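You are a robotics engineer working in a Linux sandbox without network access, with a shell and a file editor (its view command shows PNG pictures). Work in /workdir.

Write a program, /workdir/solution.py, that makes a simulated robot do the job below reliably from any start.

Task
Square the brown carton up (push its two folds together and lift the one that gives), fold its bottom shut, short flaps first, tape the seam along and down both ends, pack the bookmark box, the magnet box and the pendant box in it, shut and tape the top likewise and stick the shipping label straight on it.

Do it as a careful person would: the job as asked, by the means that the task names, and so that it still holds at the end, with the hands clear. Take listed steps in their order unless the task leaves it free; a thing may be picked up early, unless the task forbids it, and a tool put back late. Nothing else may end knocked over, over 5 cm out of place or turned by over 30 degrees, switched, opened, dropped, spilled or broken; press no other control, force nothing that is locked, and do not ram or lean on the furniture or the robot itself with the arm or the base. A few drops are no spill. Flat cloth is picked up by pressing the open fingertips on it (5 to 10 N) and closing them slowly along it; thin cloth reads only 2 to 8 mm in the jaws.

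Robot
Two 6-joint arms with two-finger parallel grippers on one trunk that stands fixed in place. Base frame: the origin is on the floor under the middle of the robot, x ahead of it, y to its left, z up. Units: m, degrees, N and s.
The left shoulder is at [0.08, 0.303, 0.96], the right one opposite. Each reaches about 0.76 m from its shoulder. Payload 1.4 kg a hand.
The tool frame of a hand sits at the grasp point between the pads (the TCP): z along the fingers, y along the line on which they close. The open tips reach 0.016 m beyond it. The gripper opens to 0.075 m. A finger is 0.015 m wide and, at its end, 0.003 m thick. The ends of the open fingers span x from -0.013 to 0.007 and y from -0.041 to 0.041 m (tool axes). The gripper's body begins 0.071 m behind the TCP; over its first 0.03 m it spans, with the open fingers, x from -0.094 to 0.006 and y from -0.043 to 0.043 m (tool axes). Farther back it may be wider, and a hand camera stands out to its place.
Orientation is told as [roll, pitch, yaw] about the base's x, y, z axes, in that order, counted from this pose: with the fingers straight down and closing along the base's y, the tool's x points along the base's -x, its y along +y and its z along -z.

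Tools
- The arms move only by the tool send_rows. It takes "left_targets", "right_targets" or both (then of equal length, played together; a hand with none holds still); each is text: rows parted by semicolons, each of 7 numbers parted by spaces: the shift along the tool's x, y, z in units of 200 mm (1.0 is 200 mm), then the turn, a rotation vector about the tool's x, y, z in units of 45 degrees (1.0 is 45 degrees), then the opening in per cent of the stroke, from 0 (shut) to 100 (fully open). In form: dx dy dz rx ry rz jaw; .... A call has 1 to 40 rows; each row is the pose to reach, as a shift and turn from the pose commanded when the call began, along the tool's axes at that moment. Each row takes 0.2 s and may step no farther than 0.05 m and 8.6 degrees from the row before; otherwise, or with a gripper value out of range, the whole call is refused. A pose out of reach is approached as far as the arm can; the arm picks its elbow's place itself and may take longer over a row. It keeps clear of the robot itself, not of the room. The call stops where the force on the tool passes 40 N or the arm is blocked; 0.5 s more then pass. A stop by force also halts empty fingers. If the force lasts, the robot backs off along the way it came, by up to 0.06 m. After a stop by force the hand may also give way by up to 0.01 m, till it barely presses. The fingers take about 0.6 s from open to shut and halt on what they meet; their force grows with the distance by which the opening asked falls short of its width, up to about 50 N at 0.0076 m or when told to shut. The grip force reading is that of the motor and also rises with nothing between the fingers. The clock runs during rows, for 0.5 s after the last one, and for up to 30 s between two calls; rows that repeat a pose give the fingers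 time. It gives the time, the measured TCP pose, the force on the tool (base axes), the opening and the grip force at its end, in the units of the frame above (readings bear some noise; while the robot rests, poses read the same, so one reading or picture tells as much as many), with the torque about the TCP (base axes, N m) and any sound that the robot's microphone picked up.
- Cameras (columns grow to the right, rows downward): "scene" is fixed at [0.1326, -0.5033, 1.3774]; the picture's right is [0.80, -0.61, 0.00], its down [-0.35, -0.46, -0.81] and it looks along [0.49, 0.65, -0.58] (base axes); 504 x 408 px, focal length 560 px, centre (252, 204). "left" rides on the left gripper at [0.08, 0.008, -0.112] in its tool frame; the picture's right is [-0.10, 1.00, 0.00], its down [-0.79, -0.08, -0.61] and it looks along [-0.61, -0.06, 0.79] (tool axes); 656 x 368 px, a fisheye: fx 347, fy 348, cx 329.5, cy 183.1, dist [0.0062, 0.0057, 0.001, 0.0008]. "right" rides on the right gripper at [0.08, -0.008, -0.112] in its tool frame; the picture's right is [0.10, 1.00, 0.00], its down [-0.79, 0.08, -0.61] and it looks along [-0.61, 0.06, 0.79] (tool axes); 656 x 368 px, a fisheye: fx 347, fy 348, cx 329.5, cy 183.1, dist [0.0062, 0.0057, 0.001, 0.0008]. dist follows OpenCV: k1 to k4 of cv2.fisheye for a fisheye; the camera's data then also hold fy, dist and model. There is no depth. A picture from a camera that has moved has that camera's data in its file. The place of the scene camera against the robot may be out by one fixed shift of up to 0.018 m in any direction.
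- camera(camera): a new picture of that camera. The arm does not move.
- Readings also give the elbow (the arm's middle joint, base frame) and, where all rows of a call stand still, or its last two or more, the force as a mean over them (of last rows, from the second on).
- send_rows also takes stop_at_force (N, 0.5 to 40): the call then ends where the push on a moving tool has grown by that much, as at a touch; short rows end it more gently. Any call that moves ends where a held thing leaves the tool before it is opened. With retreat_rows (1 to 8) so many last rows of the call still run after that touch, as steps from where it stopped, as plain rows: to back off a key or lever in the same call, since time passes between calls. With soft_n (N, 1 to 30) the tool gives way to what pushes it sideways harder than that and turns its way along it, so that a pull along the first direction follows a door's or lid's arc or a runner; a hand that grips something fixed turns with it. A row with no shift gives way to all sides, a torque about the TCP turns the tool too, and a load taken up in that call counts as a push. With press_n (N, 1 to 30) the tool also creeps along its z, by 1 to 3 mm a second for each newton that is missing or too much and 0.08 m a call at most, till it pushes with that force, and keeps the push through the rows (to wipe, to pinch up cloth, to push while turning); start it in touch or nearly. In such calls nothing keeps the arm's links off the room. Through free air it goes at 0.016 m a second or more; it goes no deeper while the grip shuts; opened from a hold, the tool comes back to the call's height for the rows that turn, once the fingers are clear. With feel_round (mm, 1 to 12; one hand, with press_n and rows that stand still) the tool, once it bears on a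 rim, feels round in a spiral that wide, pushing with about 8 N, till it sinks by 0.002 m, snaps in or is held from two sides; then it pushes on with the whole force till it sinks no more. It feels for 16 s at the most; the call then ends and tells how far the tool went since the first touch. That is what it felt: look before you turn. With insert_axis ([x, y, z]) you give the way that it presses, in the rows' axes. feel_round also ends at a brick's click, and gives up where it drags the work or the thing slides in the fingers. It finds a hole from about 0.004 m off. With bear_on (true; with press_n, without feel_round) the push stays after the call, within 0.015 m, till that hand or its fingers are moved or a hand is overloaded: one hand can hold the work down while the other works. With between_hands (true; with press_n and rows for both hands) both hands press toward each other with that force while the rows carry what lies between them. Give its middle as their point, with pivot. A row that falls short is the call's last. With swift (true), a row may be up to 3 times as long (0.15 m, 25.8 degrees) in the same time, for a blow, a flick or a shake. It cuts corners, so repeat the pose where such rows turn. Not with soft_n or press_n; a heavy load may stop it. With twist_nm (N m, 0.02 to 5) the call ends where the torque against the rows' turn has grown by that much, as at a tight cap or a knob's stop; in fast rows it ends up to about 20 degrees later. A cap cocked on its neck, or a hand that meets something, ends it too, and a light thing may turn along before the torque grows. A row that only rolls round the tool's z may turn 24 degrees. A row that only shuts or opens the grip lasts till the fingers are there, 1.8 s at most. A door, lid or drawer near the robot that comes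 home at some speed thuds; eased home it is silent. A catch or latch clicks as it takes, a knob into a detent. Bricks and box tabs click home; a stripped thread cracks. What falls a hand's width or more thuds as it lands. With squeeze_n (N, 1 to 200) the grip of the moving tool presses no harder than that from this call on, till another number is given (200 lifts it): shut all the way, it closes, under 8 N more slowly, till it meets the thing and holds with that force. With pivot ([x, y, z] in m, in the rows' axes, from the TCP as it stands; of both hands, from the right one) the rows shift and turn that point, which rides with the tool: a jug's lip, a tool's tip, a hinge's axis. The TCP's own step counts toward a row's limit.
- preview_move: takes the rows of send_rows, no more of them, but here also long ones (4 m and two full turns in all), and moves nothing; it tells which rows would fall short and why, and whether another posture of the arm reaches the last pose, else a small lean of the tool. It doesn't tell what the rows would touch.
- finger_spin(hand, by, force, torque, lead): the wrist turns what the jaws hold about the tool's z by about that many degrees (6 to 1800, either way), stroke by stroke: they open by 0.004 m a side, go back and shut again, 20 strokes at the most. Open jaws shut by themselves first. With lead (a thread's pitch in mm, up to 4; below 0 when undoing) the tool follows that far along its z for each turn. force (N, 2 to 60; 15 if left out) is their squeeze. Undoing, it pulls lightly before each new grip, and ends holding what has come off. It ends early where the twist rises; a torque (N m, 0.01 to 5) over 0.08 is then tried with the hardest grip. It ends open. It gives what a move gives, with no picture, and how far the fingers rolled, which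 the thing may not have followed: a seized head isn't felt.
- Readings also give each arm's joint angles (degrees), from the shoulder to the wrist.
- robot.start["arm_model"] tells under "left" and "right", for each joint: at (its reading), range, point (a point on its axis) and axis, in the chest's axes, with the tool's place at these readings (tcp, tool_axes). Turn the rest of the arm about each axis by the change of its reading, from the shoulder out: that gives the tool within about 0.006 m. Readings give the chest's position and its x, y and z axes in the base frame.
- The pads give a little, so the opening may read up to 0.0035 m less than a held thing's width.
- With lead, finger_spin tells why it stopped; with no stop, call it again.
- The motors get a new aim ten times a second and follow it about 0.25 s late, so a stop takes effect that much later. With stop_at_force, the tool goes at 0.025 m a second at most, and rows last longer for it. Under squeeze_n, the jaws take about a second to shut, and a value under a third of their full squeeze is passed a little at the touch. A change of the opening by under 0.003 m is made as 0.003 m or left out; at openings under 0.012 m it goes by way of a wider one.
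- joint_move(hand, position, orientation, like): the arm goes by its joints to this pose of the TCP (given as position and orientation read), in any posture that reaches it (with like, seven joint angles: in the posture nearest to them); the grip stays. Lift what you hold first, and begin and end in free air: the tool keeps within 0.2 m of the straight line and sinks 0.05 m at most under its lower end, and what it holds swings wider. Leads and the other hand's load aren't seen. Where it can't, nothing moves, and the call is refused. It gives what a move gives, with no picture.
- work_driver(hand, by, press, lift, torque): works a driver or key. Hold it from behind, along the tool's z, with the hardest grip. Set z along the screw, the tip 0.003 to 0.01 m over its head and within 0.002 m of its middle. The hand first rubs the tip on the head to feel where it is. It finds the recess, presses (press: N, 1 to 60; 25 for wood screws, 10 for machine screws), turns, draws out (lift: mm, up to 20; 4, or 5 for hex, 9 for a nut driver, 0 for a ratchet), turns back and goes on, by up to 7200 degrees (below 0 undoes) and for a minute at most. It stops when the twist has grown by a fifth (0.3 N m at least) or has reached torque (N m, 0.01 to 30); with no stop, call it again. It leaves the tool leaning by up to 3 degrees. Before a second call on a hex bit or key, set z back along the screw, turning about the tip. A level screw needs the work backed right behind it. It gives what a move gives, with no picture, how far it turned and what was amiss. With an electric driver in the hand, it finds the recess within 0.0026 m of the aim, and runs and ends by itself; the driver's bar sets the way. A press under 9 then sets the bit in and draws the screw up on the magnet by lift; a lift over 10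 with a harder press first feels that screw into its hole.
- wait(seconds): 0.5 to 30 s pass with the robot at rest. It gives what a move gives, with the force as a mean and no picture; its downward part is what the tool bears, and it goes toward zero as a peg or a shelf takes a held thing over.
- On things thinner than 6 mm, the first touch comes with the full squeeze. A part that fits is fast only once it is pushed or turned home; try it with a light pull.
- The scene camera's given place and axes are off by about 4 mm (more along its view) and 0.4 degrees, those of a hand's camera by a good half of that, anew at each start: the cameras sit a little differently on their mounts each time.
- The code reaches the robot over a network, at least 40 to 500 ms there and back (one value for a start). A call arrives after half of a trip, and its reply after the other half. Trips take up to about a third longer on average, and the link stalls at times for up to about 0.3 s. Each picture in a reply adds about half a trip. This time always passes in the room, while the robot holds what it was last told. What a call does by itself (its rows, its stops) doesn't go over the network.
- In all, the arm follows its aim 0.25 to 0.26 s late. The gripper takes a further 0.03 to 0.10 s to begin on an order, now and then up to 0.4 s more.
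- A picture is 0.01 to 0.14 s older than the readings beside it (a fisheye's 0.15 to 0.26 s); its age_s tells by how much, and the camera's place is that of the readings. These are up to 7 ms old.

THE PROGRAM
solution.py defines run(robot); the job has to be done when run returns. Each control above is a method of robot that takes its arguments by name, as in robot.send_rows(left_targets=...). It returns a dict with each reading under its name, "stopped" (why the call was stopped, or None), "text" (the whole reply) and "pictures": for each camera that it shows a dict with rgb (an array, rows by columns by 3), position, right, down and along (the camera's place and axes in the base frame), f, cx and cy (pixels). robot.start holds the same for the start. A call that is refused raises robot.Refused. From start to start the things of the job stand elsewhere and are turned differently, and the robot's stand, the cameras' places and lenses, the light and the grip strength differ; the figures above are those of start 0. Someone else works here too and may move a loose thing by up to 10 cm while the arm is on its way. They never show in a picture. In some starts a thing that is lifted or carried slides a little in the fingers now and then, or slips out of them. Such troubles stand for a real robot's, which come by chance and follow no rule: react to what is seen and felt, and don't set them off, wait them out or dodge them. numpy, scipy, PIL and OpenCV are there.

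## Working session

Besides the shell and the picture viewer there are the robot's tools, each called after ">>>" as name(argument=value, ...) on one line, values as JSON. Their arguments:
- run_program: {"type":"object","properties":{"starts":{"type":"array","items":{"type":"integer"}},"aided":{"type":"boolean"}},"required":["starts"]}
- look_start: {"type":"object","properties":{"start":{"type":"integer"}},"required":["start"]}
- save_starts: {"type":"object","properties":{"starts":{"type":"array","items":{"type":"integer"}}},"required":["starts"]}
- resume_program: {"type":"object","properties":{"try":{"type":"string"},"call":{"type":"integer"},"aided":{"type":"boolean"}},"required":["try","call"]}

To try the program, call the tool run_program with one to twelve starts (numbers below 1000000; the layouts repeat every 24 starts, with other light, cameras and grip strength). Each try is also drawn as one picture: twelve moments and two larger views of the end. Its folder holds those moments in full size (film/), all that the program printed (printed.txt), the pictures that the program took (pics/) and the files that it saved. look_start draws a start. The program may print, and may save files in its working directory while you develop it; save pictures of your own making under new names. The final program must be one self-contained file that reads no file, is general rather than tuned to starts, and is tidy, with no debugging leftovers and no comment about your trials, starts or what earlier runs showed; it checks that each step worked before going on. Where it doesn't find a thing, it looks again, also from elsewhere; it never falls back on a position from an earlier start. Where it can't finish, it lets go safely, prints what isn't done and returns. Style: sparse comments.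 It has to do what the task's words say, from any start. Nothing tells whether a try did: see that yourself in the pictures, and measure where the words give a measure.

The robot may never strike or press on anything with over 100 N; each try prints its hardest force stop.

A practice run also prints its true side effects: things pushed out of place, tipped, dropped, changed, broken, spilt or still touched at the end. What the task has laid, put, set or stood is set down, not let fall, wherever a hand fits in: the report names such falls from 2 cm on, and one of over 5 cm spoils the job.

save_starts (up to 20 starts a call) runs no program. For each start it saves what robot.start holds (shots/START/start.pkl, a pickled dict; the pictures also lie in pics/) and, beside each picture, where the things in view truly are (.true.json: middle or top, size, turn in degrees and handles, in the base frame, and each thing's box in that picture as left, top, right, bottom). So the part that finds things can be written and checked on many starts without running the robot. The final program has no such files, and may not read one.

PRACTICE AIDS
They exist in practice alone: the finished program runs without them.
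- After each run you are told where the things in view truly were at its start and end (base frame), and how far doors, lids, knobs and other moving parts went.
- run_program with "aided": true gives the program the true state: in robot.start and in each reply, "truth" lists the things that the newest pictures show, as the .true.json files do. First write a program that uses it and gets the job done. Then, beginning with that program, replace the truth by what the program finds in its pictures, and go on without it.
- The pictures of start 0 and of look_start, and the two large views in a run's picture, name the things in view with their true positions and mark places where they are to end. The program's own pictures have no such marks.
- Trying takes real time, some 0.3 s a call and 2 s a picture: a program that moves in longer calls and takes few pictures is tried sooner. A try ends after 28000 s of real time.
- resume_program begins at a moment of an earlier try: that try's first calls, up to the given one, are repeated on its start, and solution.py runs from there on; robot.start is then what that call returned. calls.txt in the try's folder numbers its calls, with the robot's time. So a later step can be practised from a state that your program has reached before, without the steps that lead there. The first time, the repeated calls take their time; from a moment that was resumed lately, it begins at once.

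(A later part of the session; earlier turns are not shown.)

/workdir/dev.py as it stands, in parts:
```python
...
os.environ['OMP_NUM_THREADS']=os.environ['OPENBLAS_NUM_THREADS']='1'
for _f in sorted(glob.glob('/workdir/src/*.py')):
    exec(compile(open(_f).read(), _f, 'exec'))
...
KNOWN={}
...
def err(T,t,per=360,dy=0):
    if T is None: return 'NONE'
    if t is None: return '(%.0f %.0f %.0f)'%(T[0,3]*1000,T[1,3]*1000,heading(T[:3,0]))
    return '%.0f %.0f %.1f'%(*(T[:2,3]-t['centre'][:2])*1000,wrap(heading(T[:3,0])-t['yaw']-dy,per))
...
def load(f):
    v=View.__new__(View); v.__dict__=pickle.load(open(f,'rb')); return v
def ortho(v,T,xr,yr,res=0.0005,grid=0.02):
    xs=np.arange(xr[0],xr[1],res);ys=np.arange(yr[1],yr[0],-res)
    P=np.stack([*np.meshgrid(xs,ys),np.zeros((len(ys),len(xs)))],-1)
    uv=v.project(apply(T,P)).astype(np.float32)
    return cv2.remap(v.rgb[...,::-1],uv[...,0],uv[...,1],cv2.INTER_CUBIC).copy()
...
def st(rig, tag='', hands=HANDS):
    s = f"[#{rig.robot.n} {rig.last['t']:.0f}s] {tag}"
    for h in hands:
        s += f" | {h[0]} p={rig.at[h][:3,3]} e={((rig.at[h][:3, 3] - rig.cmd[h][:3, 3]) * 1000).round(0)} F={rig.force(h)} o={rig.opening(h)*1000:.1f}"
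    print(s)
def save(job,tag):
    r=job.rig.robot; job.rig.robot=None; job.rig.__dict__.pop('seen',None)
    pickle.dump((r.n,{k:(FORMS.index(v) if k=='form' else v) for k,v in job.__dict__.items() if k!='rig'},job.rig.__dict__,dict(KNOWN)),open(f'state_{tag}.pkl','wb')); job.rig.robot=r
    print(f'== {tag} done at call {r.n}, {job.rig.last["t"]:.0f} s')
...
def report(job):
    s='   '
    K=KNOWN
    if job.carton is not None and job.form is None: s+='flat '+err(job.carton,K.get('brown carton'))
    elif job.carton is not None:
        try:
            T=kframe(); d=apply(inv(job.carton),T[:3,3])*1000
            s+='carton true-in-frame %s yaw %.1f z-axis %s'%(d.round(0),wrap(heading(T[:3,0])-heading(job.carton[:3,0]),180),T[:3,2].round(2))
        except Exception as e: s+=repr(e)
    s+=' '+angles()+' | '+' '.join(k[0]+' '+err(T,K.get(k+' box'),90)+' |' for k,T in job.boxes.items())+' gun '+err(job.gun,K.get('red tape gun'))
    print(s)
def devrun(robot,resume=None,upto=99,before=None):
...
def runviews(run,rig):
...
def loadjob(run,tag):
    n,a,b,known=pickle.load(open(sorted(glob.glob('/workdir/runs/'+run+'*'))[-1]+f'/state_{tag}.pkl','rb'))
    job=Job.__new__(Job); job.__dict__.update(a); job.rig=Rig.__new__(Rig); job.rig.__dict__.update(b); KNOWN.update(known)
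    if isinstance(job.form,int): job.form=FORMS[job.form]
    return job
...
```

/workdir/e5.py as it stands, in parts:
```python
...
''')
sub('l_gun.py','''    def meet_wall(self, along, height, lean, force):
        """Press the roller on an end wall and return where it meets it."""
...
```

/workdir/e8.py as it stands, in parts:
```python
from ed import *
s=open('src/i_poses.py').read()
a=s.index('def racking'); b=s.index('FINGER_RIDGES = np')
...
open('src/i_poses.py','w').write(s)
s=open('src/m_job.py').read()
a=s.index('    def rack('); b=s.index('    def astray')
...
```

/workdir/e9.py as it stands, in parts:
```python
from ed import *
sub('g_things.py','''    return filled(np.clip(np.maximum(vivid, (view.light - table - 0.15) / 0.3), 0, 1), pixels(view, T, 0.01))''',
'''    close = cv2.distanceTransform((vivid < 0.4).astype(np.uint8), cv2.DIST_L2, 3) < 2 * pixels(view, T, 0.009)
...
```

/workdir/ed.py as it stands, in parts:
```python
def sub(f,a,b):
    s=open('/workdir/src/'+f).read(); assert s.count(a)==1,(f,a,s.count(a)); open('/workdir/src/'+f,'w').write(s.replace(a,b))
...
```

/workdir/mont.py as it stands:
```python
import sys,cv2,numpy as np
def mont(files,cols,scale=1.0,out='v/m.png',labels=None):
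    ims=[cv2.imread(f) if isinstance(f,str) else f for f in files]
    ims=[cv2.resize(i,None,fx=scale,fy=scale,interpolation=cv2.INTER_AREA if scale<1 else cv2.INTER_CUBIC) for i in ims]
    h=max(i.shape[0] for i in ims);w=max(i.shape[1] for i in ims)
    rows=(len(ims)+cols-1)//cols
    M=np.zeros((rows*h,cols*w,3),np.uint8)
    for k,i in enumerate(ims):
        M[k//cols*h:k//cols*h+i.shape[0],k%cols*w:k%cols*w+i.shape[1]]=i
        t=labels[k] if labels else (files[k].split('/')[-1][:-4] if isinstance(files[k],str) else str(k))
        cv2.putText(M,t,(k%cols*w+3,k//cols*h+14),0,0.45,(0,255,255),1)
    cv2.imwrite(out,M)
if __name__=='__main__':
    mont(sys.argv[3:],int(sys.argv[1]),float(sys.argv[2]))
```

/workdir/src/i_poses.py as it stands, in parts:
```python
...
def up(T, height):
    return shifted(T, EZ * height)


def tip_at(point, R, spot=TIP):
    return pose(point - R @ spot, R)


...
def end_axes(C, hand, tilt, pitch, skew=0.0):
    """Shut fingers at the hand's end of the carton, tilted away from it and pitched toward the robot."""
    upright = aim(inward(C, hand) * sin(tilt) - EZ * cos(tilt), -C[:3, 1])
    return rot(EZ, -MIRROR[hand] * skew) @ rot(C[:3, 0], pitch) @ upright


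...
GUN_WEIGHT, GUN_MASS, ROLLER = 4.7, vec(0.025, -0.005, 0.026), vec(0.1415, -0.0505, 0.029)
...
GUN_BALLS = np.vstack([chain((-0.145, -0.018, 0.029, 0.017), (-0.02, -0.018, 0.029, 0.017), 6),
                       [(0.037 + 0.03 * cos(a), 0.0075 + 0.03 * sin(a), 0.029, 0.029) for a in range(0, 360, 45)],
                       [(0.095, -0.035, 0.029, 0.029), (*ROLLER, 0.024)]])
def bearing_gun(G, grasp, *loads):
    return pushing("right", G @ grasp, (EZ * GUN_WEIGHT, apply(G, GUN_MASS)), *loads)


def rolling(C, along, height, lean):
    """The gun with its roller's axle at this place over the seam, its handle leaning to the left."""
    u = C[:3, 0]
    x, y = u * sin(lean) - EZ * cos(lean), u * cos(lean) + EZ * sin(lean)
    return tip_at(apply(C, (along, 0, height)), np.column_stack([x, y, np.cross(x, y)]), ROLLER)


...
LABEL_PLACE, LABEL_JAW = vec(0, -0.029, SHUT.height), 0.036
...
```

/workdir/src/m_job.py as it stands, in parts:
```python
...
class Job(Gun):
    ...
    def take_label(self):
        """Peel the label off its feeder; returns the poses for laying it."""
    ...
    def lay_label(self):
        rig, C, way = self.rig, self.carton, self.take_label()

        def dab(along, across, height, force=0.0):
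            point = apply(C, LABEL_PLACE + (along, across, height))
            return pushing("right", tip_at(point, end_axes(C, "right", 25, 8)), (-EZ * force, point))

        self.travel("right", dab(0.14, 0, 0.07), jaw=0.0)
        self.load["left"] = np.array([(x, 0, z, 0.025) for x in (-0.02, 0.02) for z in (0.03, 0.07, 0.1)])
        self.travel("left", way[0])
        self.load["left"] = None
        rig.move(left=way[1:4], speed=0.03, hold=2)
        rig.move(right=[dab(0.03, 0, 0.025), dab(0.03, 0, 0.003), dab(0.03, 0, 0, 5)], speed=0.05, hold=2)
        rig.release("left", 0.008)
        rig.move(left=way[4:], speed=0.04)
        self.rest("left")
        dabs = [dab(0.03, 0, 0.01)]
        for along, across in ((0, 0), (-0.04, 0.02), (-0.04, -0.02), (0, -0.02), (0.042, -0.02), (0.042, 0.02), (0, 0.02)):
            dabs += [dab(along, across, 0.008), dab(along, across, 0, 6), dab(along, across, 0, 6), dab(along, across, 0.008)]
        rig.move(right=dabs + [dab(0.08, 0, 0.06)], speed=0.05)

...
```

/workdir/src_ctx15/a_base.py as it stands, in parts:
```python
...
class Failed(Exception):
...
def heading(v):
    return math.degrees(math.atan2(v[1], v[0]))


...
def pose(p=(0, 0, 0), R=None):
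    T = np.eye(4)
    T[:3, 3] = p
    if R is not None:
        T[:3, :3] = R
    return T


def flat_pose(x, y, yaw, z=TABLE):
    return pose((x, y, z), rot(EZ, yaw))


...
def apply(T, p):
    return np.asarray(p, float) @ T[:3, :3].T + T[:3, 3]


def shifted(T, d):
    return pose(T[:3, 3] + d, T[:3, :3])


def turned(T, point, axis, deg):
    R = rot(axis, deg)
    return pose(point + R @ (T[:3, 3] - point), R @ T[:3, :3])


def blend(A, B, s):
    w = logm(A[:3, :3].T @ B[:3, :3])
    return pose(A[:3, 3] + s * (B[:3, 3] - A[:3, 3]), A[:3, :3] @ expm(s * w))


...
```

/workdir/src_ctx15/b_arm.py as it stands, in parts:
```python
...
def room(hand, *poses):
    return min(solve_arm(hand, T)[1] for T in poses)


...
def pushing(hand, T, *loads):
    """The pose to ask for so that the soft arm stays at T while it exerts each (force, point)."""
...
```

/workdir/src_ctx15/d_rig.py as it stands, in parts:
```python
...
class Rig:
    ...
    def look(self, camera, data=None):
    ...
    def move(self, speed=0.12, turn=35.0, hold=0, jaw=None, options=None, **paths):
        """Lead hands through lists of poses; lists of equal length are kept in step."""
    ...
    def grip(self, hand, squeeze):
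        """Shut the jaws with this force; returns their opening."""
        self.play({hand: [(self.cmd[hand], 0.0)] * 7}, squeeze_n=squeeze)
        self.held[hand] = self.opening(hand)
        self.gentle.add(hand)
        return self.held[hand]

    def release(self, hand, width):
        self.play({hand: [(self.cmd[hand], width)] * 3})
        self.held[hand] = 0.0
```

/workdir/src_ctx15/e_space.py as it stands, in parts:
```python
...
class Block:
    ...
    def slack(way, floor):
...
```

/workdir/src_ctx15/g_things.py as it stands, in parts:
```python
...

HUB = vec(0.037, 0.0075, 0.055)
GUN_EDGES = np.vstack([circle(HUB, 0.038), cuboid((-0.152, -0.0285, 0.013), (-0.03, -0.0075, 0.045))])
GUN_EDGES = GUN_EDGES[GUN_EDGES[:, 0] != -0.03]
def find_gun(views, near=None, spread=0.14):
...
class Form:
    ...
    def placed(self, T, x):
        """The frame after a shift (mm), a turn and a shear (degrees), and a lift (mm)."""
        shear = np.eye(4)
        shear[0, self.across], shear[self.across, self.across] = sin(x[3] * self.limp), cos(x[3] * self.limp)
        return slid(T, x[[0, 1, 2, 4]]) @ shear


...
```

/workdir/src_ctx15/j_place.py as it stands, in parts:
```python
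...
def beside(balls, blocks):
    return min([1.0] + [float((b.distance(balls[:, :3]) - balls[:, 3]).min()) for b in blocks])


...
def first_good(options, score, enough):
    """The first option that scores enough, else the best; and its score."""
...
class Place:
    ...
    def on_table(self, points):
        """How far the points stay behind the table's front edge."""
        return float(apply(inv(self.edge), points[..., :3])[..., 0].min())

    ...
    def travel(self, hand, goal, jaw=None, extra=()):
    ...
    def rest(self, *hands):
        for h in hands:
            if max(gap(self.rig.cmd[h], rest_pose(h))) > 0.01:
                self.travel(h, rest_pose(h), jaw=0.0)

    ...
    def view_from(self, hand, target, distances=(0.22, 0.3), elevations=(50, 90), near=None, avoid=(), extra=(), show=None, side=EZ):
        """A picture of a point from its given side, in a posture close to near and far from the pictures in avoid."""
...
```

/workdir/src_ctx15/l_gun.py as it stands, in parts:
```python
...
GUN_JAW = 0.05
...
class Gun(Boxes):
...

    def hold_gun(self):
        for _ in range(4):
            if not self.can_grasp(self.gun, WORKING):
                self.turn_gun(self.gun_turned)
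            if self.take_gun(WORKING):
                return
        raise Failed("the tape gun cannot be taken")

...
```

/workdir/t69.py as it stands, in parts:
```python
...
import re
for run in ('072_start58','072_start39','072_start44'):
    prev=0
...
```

```bash
cd /workdir && python3 - <<'E'
from ed import *
sub('m_job.py','''        rig, C, way = self.rig, self.carton, self.take_label()

        def dab(along, across, height, force=0.0):
            point = apply(C, LABEL_PLACE + (along, across, height))
            return pushing("right", tip_at(point, end_axes(C, "right", 25, 8)), (-EZ * force, point))
''','''        rig, C, way = self.rig, self.carton, self.take_label()
        R = first_good([end_axes(C, "right", 25, pitch) for pitch in (8, 16, 24)],
                       lambda R: room("right", *[tip_at(apply(C, LABEL_PLACE + (x, -0.02, 0.07)), R) for x in (-0.04, 0.14)]), 4)[0]

        def dab(along, across, height, force=0.0):
            point = apply(C, LABEL_PLACE + (along, across, height))
            return pushing("right", tip_at(point, R), (-EZ * force, point))
''')
sub('i_poses.py','''def rolling(C, along, height, lean):''','''def upended(G, angle, slide=0.0):
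    """The gun raised by its handle's end, while its nose stays in place or slides along under the hand."""
    nose = apply(G, (0.15, 0, 0)) * (1, 1, 0) + EZ * TABLE
    return shifted(turned(G, nose, np.cross(EZ, G[:3, 0]), angle), G[:3, 0] * slide * 0.27 * (cos(angle) - 1))


def by_handle(G, side, tilt, slide=0.0):
    """The hand's poses for that, from lying to hanging; the handle turns between the pads."""
    R = aim(G[:3, 0] * sin(tilt) - EZ * cos(tilt), side * G[:3, 0])
    return [pose(apply(upended(G, angle, slide), (-0.12, -0.018, 0.029)), R) for angle in range(0, 91, 15)]


def rolling(C, along, height, lean):''')
sub('g_things.py','''HUB = vec(0.037, 0.0075, 0.055)
''','''HUB, OVERTURNED = vec(0.037, 0.0075, 0.055), pose((0, 0, 0.058), rot(EX, 180))
''')
sub('l_gun.py','''    def hold_gun(self):''','''    def right_gun(self):
        """Lift the overturned gun loosely by its handle's end, so that it swings nose down, and lay it on its other side."""
        rig, G, blocks = self.rig, self.gun, self.blocks("gun")
        goals = [self.gun_turned @ flat_pose(0, 0, turn, 0) for turn in sorted(range(-180, 180, 30), key=abs)]
        if G[2, 2] > 0: goals = [S @ OVERTURNED for S in goals]  # DEBUG
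        goals = goals[:1] + [S for S in goals[1:] if beside(placed(S, GUN_BALLS), blocks) > 0.015 and self.on_table(apply(S, ROLLER)) > 0.04]

        def ways(S, side, tilt, slide):
            return by_handle(G, side, tilt, slide), by_handle(S, -side, 30 - tilt)[4::-1]

        def score(plan):
            return self.slack("right", [up(T, z) for way in ways(*plan) for T in way[::2] for z in (0, 0.04)], blocks, GUN_JAW)

        plan, value = first_good(itertools.product(goals, (1, -1), (0, 20, -20, 40, -40), (1, 0.5, 0)), score, 0.01)
        print("   righting", err(plan[0], None), plan[1:], value)  # DEBUG
        if value < 0:
            raise Failed("the overturned tape gun lies out of reach")
        rising, sinking = ways(*plan)
        self.travel("right", up(rising[0], 0.06), jaw=GUN_JAW)
        if not rig.move(right=rising[0], speed=0.05, hold=1, options=GENTLY) and 0.017 < rig.grip("right", 9) < 0.026:
            grasp = inv(upended(G, 90, plan[3])) @ rising[-1]
            self.gun, self.carried, self.load["right"] = None, ("right", "gun", G, grasp), placed(inv(grasp), GUN_BALLS)
            for T in rising[1:]: rig.move(right=T, speed=0.05); st(rig, "rise", ["right"]); rig.look("scene")  # DEBUG
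            rising = rising[-2:]  # DEBUG
            rig.move(right=rising[1:] + [up(rising[-1], 0.04)], speed=0.05, hold=5)
            rig.grip("right", 200)
            st(rig, "hang", ["right"]); rig.look("scene")  # DEBUG
            self.travel("right", bearing_gun(up(upended(plan[0], 60), 0.04), grasp))
            st(rig, "lean", ["right"]); rig.look("scene")  # DEBUG
            rig.move(right=sinking[0], speed=0.04)
            rig.grip("right", 9)
            st(rig, "stands", ["right"]); rig.look("scene")  # DEBUG
            rig.move(right=sinking[1:], speed=0.05, hold=1)
            st(rig, "lies", ["right"]); rig.look("scene")  # DEBUG
            self.gun, self.carried, self.load["right"] = plan[0], None, None
        rig.release("right", GUN_JAW)
        rig.move(right=up(rig.cmd["right"], 0.06))

    def hold_gun(self):''')
E
python3 - <<'E'
from dev import *
for s in (29,44,45,35,30):
    n=pickle.load(open(f'runs/072_start{s}/state_1.pkl','rb'))[0]; j=loadjob(f'072_start{s}',1); print(s,n,err(j.gun,None),err(j.gun_turned,None),err(j.carton,None))
E
cat > solution.py <<'E'
import sys; sys.path.insert(0,'/workdir')
from dev import *
def test(job):
    job.rest('left'); job.right_gun(); job.rig.look('scene'); views=[]
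    for i in range(4):
        views+=job.view_from('right',job.gun[:3,3]*(1,1,0)+EZ*0.77,(0.25,0.4),avoid=views); report(job); print(KNOWN.get('red tape gun'))
    save(job,'flip')
def run(robot):
    devrun(robot,('072_start44','1'),1,before=test)
E
```

```text
29 121 (487 -421 47) (487 -419 47) (473 -33 -103)
44 89 (510 -448 46) (516 -443 47) (479 -11 -91)
45 118 (477 -554 39) (471 -556 40) (444 -103 -96)
35 100 (488 -455 47) (485 -464 47) (421 -57 -90)
30 114 (544 -456 46) (548 -452 47) (461 8 -77)
```

>>> resume_program(try="072_start44", call=89, aided=true)

```text
start 44: the program ran to its end; ended at 161 s after 2 calls; force stops 0; side effects: none; picture: runs/080_start44/film.png
truly, at the start (base frame, m): bookmark box middle [0.432, 0.315, 0.751], turned 77.0 degrees; brown carton inside top [0.44, -0.005, 0.818], turned -90.0 degrees; magnet box middle [0.4, 0.18, 0.755], turned -6.0 degrees; pendant box middle [0.544, 0.267, 0.757], turned -76.0 degrees; shipping label middle [0.635, 0.21, 0.815], turned -90.0 degrees; brown carton front bottom flap middle [0.396, -0.005, 0.742], turned to 0.0 degrees (shut 90.0, open 0.0); brown carton left bottom flap middle [0.4, 0.03, 0.748], turned to 0.0 degrees (shut 90.0, open 0.0); brown carton back bottom flap middle [0.396, -0.155, 0.751], turned to 0.0 degrees (shut 90.0, open 0.0); brown carton right bottom flap middle [0.4, -0.19, 0.744], turned to -0.0 degrees (shut 90.0, open 0.0); brown carton left wall middle [0.485, 0.03, 0.748], turned to 2.0 degrees (shut 90.0, open 0.0); brown carton back wall middle [0.485, -0.155, 0.751], turned to 178.0 degrees (shut 90.0, open 0.0); brown carton right wall middle [0.485, -0.19, 0.744], turned to 2.0 degrees (shut 90.0, open 0.0); brown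 carton left top flap middle [0.57, 0.03, 0.748], turned to 0.0 degrees (shut 90.0, open 0.0); brown carton front top flap middle [0.574, -0.005, 0.742], turned to 0.0 degrees (shut 90.0, open 0.0); brown carton back top flap middle [0.574, -0.155, 0.751], turned to 0.0 degrees (shut 90.0, open 0.0); brown carton right top flap middle [0.57, -0.19, 0.744], turned to -0.0 degrees (shut 90.0, open 0.0)
truly, at the end (base frame, m): bookmark box middle [0.432, 0.315, 0.751], turned 77.0 degrees; brown carton inside top [0.44, -0.005, 0.818], turned -90.0 degrees; magnet box middle [0.4, 0.18, 0.755], turned -6.0 degrees; pendant box middle [0.544, 0.267, 0.757], turned -76.0 degrees; shipping label middle [0.635, 0.21, 0.815], turned -90.0 degrees; brown carton back bottom flap middle [0.396, -0.155, 0.751], turned to 0.0 degrees (shut 90.0, open 0.0); brown carton right bottom flap middle [0.4, -0.19, 0.744], turned to -0.0 degrees (shut 90.0, open 0.0); brown carton back wall middle [0.485, -0.155, 0.751], turned to 178.0 degrees (shut 90.0, open 0.0); brown carton right wall middle [0.485, -0.19, 0.744], turned to 2.0 degrees (shut 90.0, open 0.0); brown carton front bottom flap middle [0.396, -0.005, 0.742], turned to 0.0 degrees (shut 90.0, open 0.0); brown carton left bottom flap middle [0.4, 0.03, 0.748], turned to 0.0 degrees (shut 90.0, open 0.0); brown carton left wall middle [0.485, 0.03, 0.748], turned to 2.0 degrees (shut 90.0, open 0.0); brown carton back top flap middle [0.574, -0.155, 0.751], turned to 0.0 degrees (shut 90.0, open 0.0); brown carton right top flap middle [0.57, -0.19, 0.744], turned to -0.0 degrees (shut 90.0, open 0.0); brown carton front top flap middle [0.574, -0.005, 0.742], turned to 0.0 degrees (shut 90.0, open 0.0); brown carton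 left top flap middle [0.57, 0.03, 0.748], turned to 0.0 degrees (shut 90.0, open 0.0)
truly, parts that move: brown carton front bottom flap turns from 90 (shut) to 0 (open) degrees: 0 at the start, 0 to 0 on the way, 0 at the end; brown carton left bottom flap turns from 90 (shut) to 0 (open) degrees: 0 at the start, 0 to 0 on the way, 0 at the end; brown carton back bottom flap turns from 90 (shut) to 0 (open) degrees: 0 at the start, 0 to 0 on the way, 0 at the end; brown carton right bottom flap turns from 90 (shut) to 0 (open) degrees: -0 at the start, -0 to -0 on the way, -0 at the end; brown carton left wall turns from 90 (shut) to 0 (open) degrees: 2 at the start, 2 to 2 on the way, 2 at the end; brown carton back wall turns from 90 (shut) to 0 (open) degrees: 178 at the start, 178 to 178 on the way, 178 at the end; brown carton right wall turns from 90 (shut) to 0 (open) degrees: 2 at the start, 2 to 2 on the way, 2 at the end; brown carton left top flap turns from 90 (shut) to 0 (open) degrees: 0 at the start, 0 to 0 on the way, 0 at the end
```

```bash
cd /workdir && cat runs/080_start44/log.txt | cut -c1-220; ls runs/080_start44/pics | grep png | tr '\n' ' '
```

```text
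   righting (516 -443 107) (1, 40, 1) -0.025167750713288344
Traceback (most recent call last):
  File "/workdir/dev.py", line 90, in devrun
  File "solution.py", line 4, in test
  File "/workdir/src/l_gun.py", line 105, in right_gun
dev.Failed: the overturned tape gun lies out of reach
[#90 160s] END | l p=[0.367 0.276 1.036] e=[-0. -2.  1.] F=[ 1.7 -0.1  1.6] o=0.0 | r p=[ 0.392 -0.127  0.886] e=[ 0. -3. -3.] F=[ 1.5  0.5 -0.6] o=0.0
   flat -6 -6 -1.0 lW=2 | b 3 -4 -0.9 | m -1 -6 -1.5 | p 1 -9 -1.7 | gun -21 -17 -1.7
108_scene.png 110_scene.png 
```

```bash
cd /workdir && cat > t76.py <<'E'
from dev import *
j=loadjob('072_start44',5); blocks=j.blocks('gun'); print(err(j.edge,None))
def bh(G,side,low,high,slide=0.0,top=90):
    return [pose(apply(upended(G,a,slide),(-0.12,-0.018,0.029)),aim(G[:3,0]*sin(t)-EZ*cos(t),side*G[:3,0])) for a,t in np.linspace((0,low),(top,high),7)]
def ok(way): return j.slack('right',[up(T,z) for T in way[::3] for z in (0,0.04)],blocks,GUN_JAW)>0.006
rng=np.random.default_rng(0); t=time.time()
n=0
while n<14:
    G=flat_pose(rng.uniform(.35,.62),rng.uniform(-.6,-.35),rng.uniform(-180,180))@OVERTURNED
    if beside(placed(G,GUN_BALLS),blocks)<0.005 or j.on_table(G[:3,3])<0.04: continue
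    n+=1
    good={(s,h) for s in (1,-1) for l in (0,30,-30) for h in (0,25,-25,50,-50) for sl in (1,0.5,0) if ok(bh(G,s,l,h,sl))}
    print(err(G,None),sorted(good))
print(time.time()-t)
goals=[flat_pose(x,y,yaw) for x in np.arange(0.34,0.56,0.05) for y in np.arange(-0.55,-0.36,0.05) for yaw in range(-180,180,30)]
goals=[S for S in goals if beside(placed(S,GUN_BALLS),blocks)>0.015 and j.on_table(placed(S,GUN_BALLS[6:]))>0.035]
print(len(goals))
for s in (1,-1):
  for h in (-50,-25,0,25,50):
    g=[S for S in goals if any(ok(bh(S,-s,l,30-h,0,60)) for l in (0,30,-30))]
    print(s,h,len(g),sorted({round(heading(S[:3,0])) for S in g}))
print(time.time()-t)
E
python3 t76.py
```

```text
(316 -81 -2)
(522 -533 -165) []
(354 -397 149) [(1, -50), (1, -25)]
(514 -418 16) [(-1, 25), (-1, 50)]
(581 -592 83) []
(397 -384 15) [(-1, 25), (-1, 50)]
(431 -494 -170) [(1, -50), (1, -25)]
(384 -432 53) [(-1, 25), (-1, 50), (1, 25), (1, 50)]
(516 -504 179) []
(536 -503 -131) []
(545 -469 -68) []
(481 -378 156) [(1, -50), (1, -25)]
(447 -457 -64) [(-1, 50)]
(510 -516 -39) [(-1, 25), (-1, 50)]
(590 -543 44) []
1.0456609725952148
150
1 -50 82 [-90, -60, -30, 0, 30, 60]
1 -25 80 [-90, -60, -30, 0, 30, 60]
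1 0 53 [-90, -60, -30, 0, 30, 60]
1 25 0 []
1 50 0 []
-1 -50 5 [30, 60]
-1 -25 16 [-90, 30, 60]
-1 0 13 [-90, 30, 60]
-1 25 0 []
-1 50 15 [-180, -150, 90, 120, 150]
4.810988664627075
```

```bash
cd /workdir && python3 - <<'E'
import re
s=open('src/i_poses.py').read()
a=s.index('def upended'); b=s.index('def rolling')
s=s[:a]+'''def upended(G, angle):
    """The gun raised about its nose."""
    return turned(G, apply(G, (0.15, 0, 0)) * (1, 1, 0) + EZ * TABLE, np.cross(EZ, G[:3, 0]), angle)


def by_handle(G, angle, side, tilt):
    """The hand on its handle's end meanwhile, tilted toward the nose."""
    return pose(apply(upended(G, angle), (-0.12, -0.018, 0.029)), aim(G[:3, 0] * sin(tilt) - EZ * cos(tilt), side * G[:3, 0]))


'''+s[b:]
open('src/i_poses.py','w').write(s)
s=open('src/l_gun.py').read()
a=s.index('    def right_gun'); b=s.index('    def hold_gun')
s=s[:a]+'''    def plan_righting(self):
        """The hand's poses for lifting the overturned gun and for laying it down, and the place for that."""
        G, blocks, middle = self.gun, self.blocks("gun"), apply(self.station, (0.3, -0.05, 0))
        goals = [flat_pose(*middle[:2] + (x, y), yaw) for yaw in sorted(range(-120, 240, 30), key=lambda yaw: abs(yaw - 50))
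                 for x in (0.1, 0.05, 0.15, 0) for y in (0, -0.05, 0.05, -0.1)]
        if G[2, 2] > 0: goals = [S @ OVERTURNED for S in goals]  # DEBUG
        goals = [S for S in goals if min(beside(placed(S, GUN_BALLS), blocks), self.on_table(placed(S, GUN_BALLS[6:])) - 0.03) > 0.02]

        def fits(way):
            return self.slack("right", [up(T, z) for T in way for z in (0, 0.04)], blocks, GUN_JAW) > 0.006

        for pull, low, high, side in itertools.product((0, 0.5, 1), (0, 25, -25, 45, -45), (0, 25, -25, 50, -50), (1, -1)):
            A, B = by_handle(G, 0, side, low), by_handle(G, 90, side, high)
            B[:2, 3] = A[:2, 3] + pull * (middle - A[:3, 3])[:2]
            rising = [A, up(blend(A, B, 0.4), 0.08), B]
            for S, last in itertools.product(goals, (0, 25, -25)) if fits(rising) else ():
                sinking = [by_handle(S, angle, -side, tilt) for angle, tilt in np.linspace((60, 30 - high), (0, last), 5)]
                if fits(sinking):
                    print("   righting", err(G, None), err(S, None), pull, low, high, side, last)  # DEBUG
                    return rising, sinking, S
        raise Failed("the overturned tape gun lies out of reach")

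    def right_gun(self):
        """Lift the overturned gun loosely by its handle's end, so that it swings nose down, and lay it on its other side."""
        rig, (rising, sinking, goal) = self.rig, self.plan_righting()
        self.travel("right", up(rising[0], 0.05), jaw=GUN_JAW)
        if not rig.move(right=rising[0], speed=0.05, hold=1, options=GENTLY) and 0.017 < rig.grip("right", 9) < 0.026:
            grasp = inv(upended(goal, 60)) @ sinking[0]
            self.gun, self.carried, self.load["right"] = None, ("right", "gun", goal, grasp), placed(inv(grasp), GUN_BALLS)
            for s in (0.5, 1): rig.move(right=blend(*rising[:2], s), speed=0.05); st(rig, "rise", ["right"]); rig.look("scene")  # DEBUG
            rig.move(right=rising[1:] + [up(rising[-1], 0.04)], speed=0.05, hold=5)
            rig.grip("right", 200)
            st(rig, "hang", ["right"]); rig.look("scene"); rig.look("right")  # DEBUG
            self.travel("right", bearing_gun(up(upended(goal, 60), 0.04), grasp))
            st(rig, "lean", ["right"]); rig.look("scene"); rig.look("right")  # DEBUG
            rig.move(right=sinking[0], speed=0.04)
            rig.grip("right", 9)
            st(rig, "stands", ["right"]); rig.look("scene")  # DEBUG
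            rig.move(right=sinking[1:], speed=0.05, hold=1)
            st(rig, "lies", ["right"]); rig.look("scene")  # DEBUG
            self.gun, self.carried, self.load["right"] = goal, None, None
        rig.release("right", GUN_JAW)
        rig.move(right=up(rig.cmd["right"], 0.05))

'''+s[b:]
open('src/l_gun.py','w').write(s)
E
cat > t76.py <<'E'
from dev import *
j=loadjob('072_start44',5); blocks=j.blocks('gun')
rng=np.random.default_rng(0); t=time.time()
n=0
while n<20:
    G=flat_pose(rng.uniform(.35,.62),rng.uniform(-.6,-.35),rng.uniform(-180,180))@OVERTURNED
    if beside(placed(G,GUN_BALLS),blocks)<0.005 or j.on_table(G[:3,3])<0.04: continue
    n+=1; j.gun=G
    try: j.plan_righting()
    except Failed: print('fail',err(G,None))
print(time.time()-t)
j=loadjob('072_start44',1); j.plan_righting()
E
python3 t76.py
```

```text
   righting (522 -533 -165) (485 -381 60) 0.5 -45 -50 1 0
   righting (354 -397 149) (485 -381 60) 0 0 -25 1 0
   righting (514 -418 16) (435 -481 120) 0 0 50 -1 -25
fail (581 -592 83)
   righting (397 -384 15) (435 -481 120) 0 0 50 -1 -25
   righting (431 -494 -170) (485 -381 60) 0 -25 -50 1 0
fail (384 -432 53)
   righting (516 -504 179) (485 -381 60) 0.5 -45 -50 1 0
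   righting (536 -503 -131) (485 -381 60) 0.5 -25 -50 -1 0
fail (545 -469 -68)
   righting (481 -378 156) (485 -381 60) 0 -25 -50 1 0
   righting (447 -457 -64) (435 -481 120) 0 -25 50 -1 -25
   righting (510 -516 -39) (435 -481 120) 0 0 50 -1 -25
fail (590 -543 44)
   righting (373 -392 103) (485 -381 60) 0 0 -25 1 0
   righting (415 -381 -159) (485 -381 60) 0 0 -50 1 0
   righting (441 -562 -18) (435 -481 120) 0 0 50 -1 -25
fail (565 -542 -161)
   righting (459 -550 -147) (485 -381 60) 0.5 -25 -50 1 0
fail (507 -525 62)
2.4621756076812744
   righting (510 -448 46) (485 -431 120) 1 0 50 -1 -25
```

>>> resume_program(try="072_start44", call=89, aided=true)

```text
start 44: the program ran to its end; ended at 217 s after 35 calls; force stops 0; side effects: none; picture: runs/081_start44/film.png
truly, at the start (base frame, m): bookmark box middle [0.432, 0.315, 0.751], turned 77.0 degrees; brown carton inside top [0.44, -0.005, 0.818], turned -90.0 degrees; magnet box middle [0.4, 0.18, 0.755], turned -6.0 degrees; pendant box middle [0.544, 0.267, 0.757], turned -76.0 degrees; shipping label middle [0.635, 0.21, 0.815], turned -90.0 degrees; brown carton front bottom flap middle [0.396, -0.005, 0.742], turned to 0.0 degrees (shut 90.0, open 0.0); brown carton left bottom flap middle [0.4, 0.03, 0.748], turned to 0.0 degrees (shut 90.0, open 0.0); brown carton back bottom flap middle [0.396, -0.155, 0.751], turned to 0.0 degrees (shut 90.0, open 0.0); brown carton right bottom flap middle [0.4, -0.19, 0.744], turned to -0.0 degrees (shut 90.0, open 0.0); brown carton left wall middle [0.485, 0.03, 0.748], turned to 2.0 degrees (shut 90.0, open 0.0); brown carton back wall middle [0.485, -0.155, 0.751], turned to 178.0 degrees (shut 90.0, open 0.0); brown carton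 right wall middle [0.485, -0.19, 0.744], turned to 2.0 degrees (shut 90.0, open 0.0); brown carton left top flap middle [0.57, 0.03, 0.748], turned to 0.0 degrees (shut 90.0, open 0.0); brown carton front top flap middle [0.574, -0.005, 0.742], turned to 0.0 degrees (shut 90.0, open 0.0); brown carton back top flap middle [0.574, -0.155, 0.751], turned to 0.0 degrees (shut 90.0, open 0.0); brown carton right top flap middle [0.57, -0.19, 0.744], turned to -0.0 degrees (shut 90.0, open 0.0)
truly, at the end (base frame, m): bookmark box middle [0.432, 0.315, 0.751], turned 77.0 degrees; brown carton inside top [0.44, -0.005, 0.818], turned -90.0 degrees; magnet box middle [0.4, 0.18, 0.755], turned -6.0 degrees; pendant box middle [0.544, 0.267, 0.757], turned -76.0 degrees; shipping label middle [0.635, 0.21, 0.815], turned -90.0 degrees; red tape gun middle [0.486, -0.411, 0.767], turned 122.0 degrees; brown carton left bottom flap middle [0.4, 0.03, 0.748], turned to 0.0 degrees (shut 90.0, open 0.0); brown carton right bottom flap middle [0.4, -0.19, 0.744], turned to -0.0 degrees (shut 90.0, open 0.0); brown carton right wall middle [0.485, -0.19, 0.744], turned to 2.0 degrees (shut 90.0, open 0.0); brown carton left wall middle [0.485, 0.03, 0.748], turned to 2.0 degrees (shut 90.0, open 0.0); label feeder middle [0.661, 0.21, 0.777], turned -90.0 degrees; brown carton front bottom flap middle [0.396, -0.005, 0.742], turned to 0.0 degrees (shut 90.0, open 0.0); brown carton back bottom flap middle [0.396, -0.155, 0.751], turned to 0.0 degrees (shut 90.0, open 0.0); brown carton right top flap middle [0.57, -0.19, 0.744], turned to -0.0 degrees (shut 90.0, open 0.0); brown carton back wall middle [0.485, -0.155, 0.751], turned to 178.0 degrees (shut 90.0, open 0.0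); brown carton left top flap middle [0.57, 0.03, 0.748], turned to 0.0 degrees (shut 90.0, open 0.0)
truly, parts that move: brown carton front bottom flap turns from 90 (shut) to 0 (open) degrees: 0 at the start, 0 to 0 on the way, 0 at the end; brown carton left bottom flap turns from 90 (shut) to 0 (open) degrees: 0 at the start, 0 to 0 on the way, 0 at the end; brown carton back bottom flap turns from 90 (shut) to 0 (open) degrees: 0 at the start, 0 to 0 on the way, 0 at the end; brown carton right bottom flap turns from 90 (shut) to 0 (open) degrees: -0 at the start, -0 to -0 on the way, -0 at the end; brown carton left wall turns from 90 (shut) to 0 (open) degrees: 2 at the start, 2 to 2 on the way, 2 at the end; brown carton back wall turns from 90 (shut) to 0 (open) degrees: 178 at the start, 178 to 178 on the way, 178 at the end; brown carton right wall turns from 90 (shut) to 0 (open) degrees: 2 at the start, 2 to 2 on the way, 2 at the end; brown carton left top flap turns from 90 (shut) to 0 (open) degrees: 0 at the start, 0 to 0 on the way, 0 at the end
```

```bash
cd /workdir && cat runs/081_start44/log.txt | cut -c1-220; ls runs/081_start44/pics | grep png | tr '\n' ' '
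```

```text
   righting (510 -448 46) (485 -431 120) 1 0 50 -1 -25
[#94 173s] rise | r p=[ 0.431 -0.528  0.854] e=[ 2. -4. -3.] F=[ 0.8  0.  -4.2] o=22.1
[#96 176s] rise | r p=[ 0.42  -0.505  0.942] e=[ 2. -4. -4.] F=[-0.2  0.6 -3.1] o=22.1
[#99 184s] hang | r p=[ 0.382 -0.436  1.044] e=[-3. -5. -6.] F=[-0.4  1.6 -3.2] o=21.9
[#102 188s] lean | r p=[ 0.449 -0.404  1.029] e=[-0. -2. -2.] F=[-4.   0.8 -6.8] o=21.9
[#106 192s] stands | r p=[ 0.441 -0.403  0.987] e=[-8.  2. -1.] F=[2.5 0.3 0.7] o=22.1
[#108 199s] lies | r p=[ 0.524 -0.539  0.767] e=[-6.  5. -2.] F=[0.1 0.5 1.4] o=22.1
   flat -6 -6 -1.0 lW=2 | b 3 -4 -0.9 | m -1 -6 -1.5 | p 1 -9 -1.7 | gun -1 -20 -2.0
{'name': 'red tape gun', 'centre': [0.486, -0.411, 0.767], 'size': [0.307, 0.125, 0.058], 'yaw': 122.0, 'tilt': 176, 'foot_top_z': [0.727, 0.808], 'handles': [[0.521, -0.499, 0.761]]}
   flat -6 -6 -1.0 lW=2 | b 3 -4 -0.9 | m -1 -6 -1.5 | p 1 -9 -1.7 | gun -1 -20 -2.0
{'name': 'red tape gun', 'centre': [0.486, -0.411, 0.767], 'size': [0.307, 0.125, 0.058], 'yaw': 122.0, 'tilt': 176, 'foot_top_z': [0.727, 0.808], 'handles': [[0.521, -0.499, 0.761]]}
   flat -6 -6 -1.0 lW=2 | b 3 -4 -0.9 | m -1 -6 -1.5 | p 1 -9 -1.7 | gun -1 -20 -2.0
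{'name': 'red tape gun', 'centre': [0.486, -0.411, 0.767], 'size': [0.307, 0.125, 0.058], 'yaw': 122.0, 'tilt': 176, 'foot_top_z': [0.727, 0.808], 'handles': [[0.521, -0.499, 0.761]]}
   flat -6 -6 -1.0 lW=2 | b 3 -4 -0.9 | m -1 -6 -1.5 | p 1 -9 -1.7 | gun -1 -20 -2.0
{'name': 'red tape gun', 'centre': [0.486, -0.411, 0.767], 'size': [0.307, 0.125, 0.058], 'yaw': 122.0, 'tilt': 176, 'foot_top_z': [0.727, 0.808], 'handles': [[0.521, -0.499, 0.761]]}
== flip done at call 124, 216 s
109_scene.png 116_scene.png 118_scene.png 121_scene.png 122_right.png 124_scene.png 125_right.png 128_scene.png 130_scene.png 133_scene.png 136_right.png 139_right.png 142_right.png 146_right.png 
```

```bash
cd /workdir && P=runs/081_start44/pics; python3 mont.py 3 0.7 $P/121_scene.png $P/122_right.png $P/128_scene.png $P/133_scene.png $P/136_right.png $P/139_right.png $P/142_right.png $P/146_right.png
```

```text
(no output)
```

View /workdir/v/m.png

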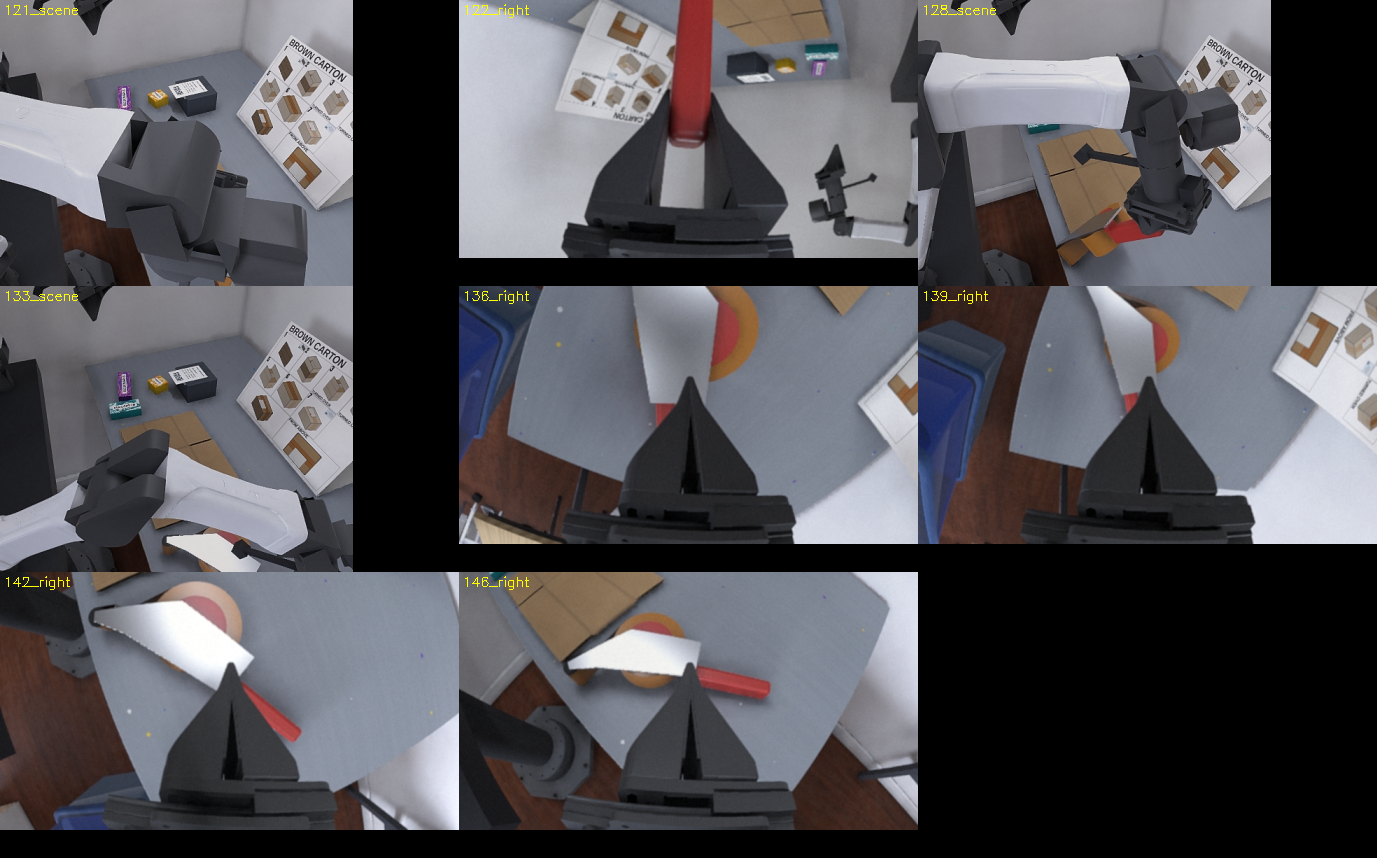

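```bash
cd /workdir && cat > t76.py <<'E'
from dev import *
j=loadjob('081_start44','flip'); V=dict(runviews('081_start44',j.rig)); ims=[]
T=flat_pose(0.486-0.003,-0.411-0.006,122,TABLE+0.05)
for k in ('136_right','139_right','142_right','146_right'):
    im=ortho(V[k],T,(-0.2,0.2),(-0.1,0.1),0.0007)
    for x in np.arange(-0.2,0.2,0.05): cv2.line(im,(int((x+0.2)/0.0007),0),(int((x+0.2)/0.0007),400),(0,255,0))
    for y in (-0.05,0,0.05): cv2.line(im,(0,int((0.1-y)/0.0007)),(800,int((0.1-y)/0.0007)),(0,255,0))
    ims.append(im); print(k,err(find_gun([V[k]]),None))
cv2.imwrite('v/m.png',np.vstack([np.hstack(ims[:2]),np.hstack(ims[2:])]))
E
python3 t76.py; sed -n 60,140p src/f_fit.py
```

```text
136_right NONE
139_right NONE
142_right NONE
146_right NONE
    for size in (4, 2, 1, 0.5):
        for _ in range(30):
            value, trial = highest((score(x + s * d), x + s * d) for s in (-size, size) for d in moves)
            if value <= best:
                break
            best, x = value, trial
    return best, x


def strand(a, b, *normals, step=0.006):
    """Rows (point, tangent, normal, second normal) along an edge, short of its ends."""
    a, b = np.asarray(a, float), np.asarray(b, float)
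    n = max(3, int(norm(b - a) / step))
    return np.hstack([chain(a, b, n + 2)[1:-1], np.tile(np.r_[unit(b - a), normals[0], normals[-1]], (n, 1))])


def cuboid(low, high, step=0.006):
    rows, axes = [], np.eye(3)
    for k in range(3):
        i, j = (k + 1) % 3, (k + 2) % 3
        for si in (-1, 1):
            for sj in (-1, 1):
                a, b = np.array(low, float), np.array(high, float)
                a[i] = b[i] = high[i] if si > 0 else low[i]
                a[j] = b[j] = high[j] if sj > 0 else low[j]
                rows.append(strand(a, b, si * axes[i], sj * axes[j], step=step))
    return np.vstack(rows)


def circle(centre, radius):
    out = np.array([(cos(a), sin(a), 0) for a in range(0, 360, 8)])
    return np.hstack([centre + radius * out, np.cross(EZ, out), out, out])


def trace(view, field, edges, T, reach, eye=None, groove=False):
    """Seek the outline's edges along their normals. Returns points, their pixels and normals, and the number tried."""
    eye = view.T if eye is None else eye
    toward = apply(np.linalg.inv(T), eye[:3, 3]) - edges[:, :3]
    facing = (toward * edges[:, 6:9]).sum(1) * (toward * edges[:, 9:]).sum(1)
    edges = edges[(facing < 0) | (edges[:, 6:9] == edges[:, 9:]).all(1)]
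    if not len(edges):
        return np.zeros((0, 3)), np.zeros((0, 2)), np.zeros((0, 2)), 0
    uv, along, out = (view.project(apply(T, edges[:, :3] + 0.001 * d), eye)
                      for d in (0, edges[:, 3:6], edges[:, 6:9] + edges[:, 9:]))
    normal = (along - uv)[:, ::-1] * (1, -1)
    normal *= np.sign((normal * (out - uv)).sum(1, keepdims=True)) / (np.linalg.norm(normal, axis=1, keepdims=True) + 1e-9)
    steps = np.arange(-reach, reach + 0.01, 0.25)
    spots = uv[:, None] + steps[None, :, None] * normal[:, None]
    value = {d: sample(field, spots + d * normal[:, None]) for d in (-3, -1, 0, 1, 3)}
    if groove:
        fall = np.minimum(value[-3], value[3]) - value[0]
    else:
        fall = value[-1] - value[1] + 0.25 * (value[-3] - value[3])
    free = sum(sample(view.hidden, spots + d * normal[:, None], 1.0) for d in (-3, 3)) < 0.01
    fall = fall * free
    at = (fall * (1 - 0.25 * np.abs(steps) / max(reach, 12))).argmax(1)
    rows = np.arange(len(at))
    good = (fall[rows, at] > 0.25) & (at > 0) & (at < len(steps) - 1)
    return edges[good, :3], spots[rows, at][good], normal[good], int(free[:, len(steps) // 2].sum())


def misfit(view, marks, T, eye=None):
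    return ((view.project(apply(T, marks[0]), eye) - marks[1]) * marks[2]).sum(1)


def slid(T, x):
    """A pose on the table after a shift (mm), a turn (degrees) and perhaps a rise (mm)."""
    return T @ flat_pose(x[0] * 0.001, x[1] * 0.001, x[2], sum(x[3:4]) * 0.001)


def refine(views, fields, edges, T, reaches=(14, 8, 4, 3), rise=False):
    """Slide and turn a pose on the table till its outline fits. Also gives the share of the outline that does."""
    x, errors, tried = np.zeros(3 + rise), np.zeros(0), 0
    for reach in reaches:
        marks = [trace(v, f, edges, slid(T, x), reach) for v, f in zip(views, fields)]
        fit = least_squares(lambda x: np.concatenate([misfit(v, m, slid(T, x)) for v, m in zip(views, marks)] + [x / 25]),
                            x, loss="cauchy", f_scale=max(1.0, reach / 4), max_nfev=25)
        x, errors, tried = fit.x, fit.fun[:-len(x)], sum(m[3] for m in marks)
    return slid(T, x), float((np.abs(errors) < 2).sum() / max(tried, 25))
```

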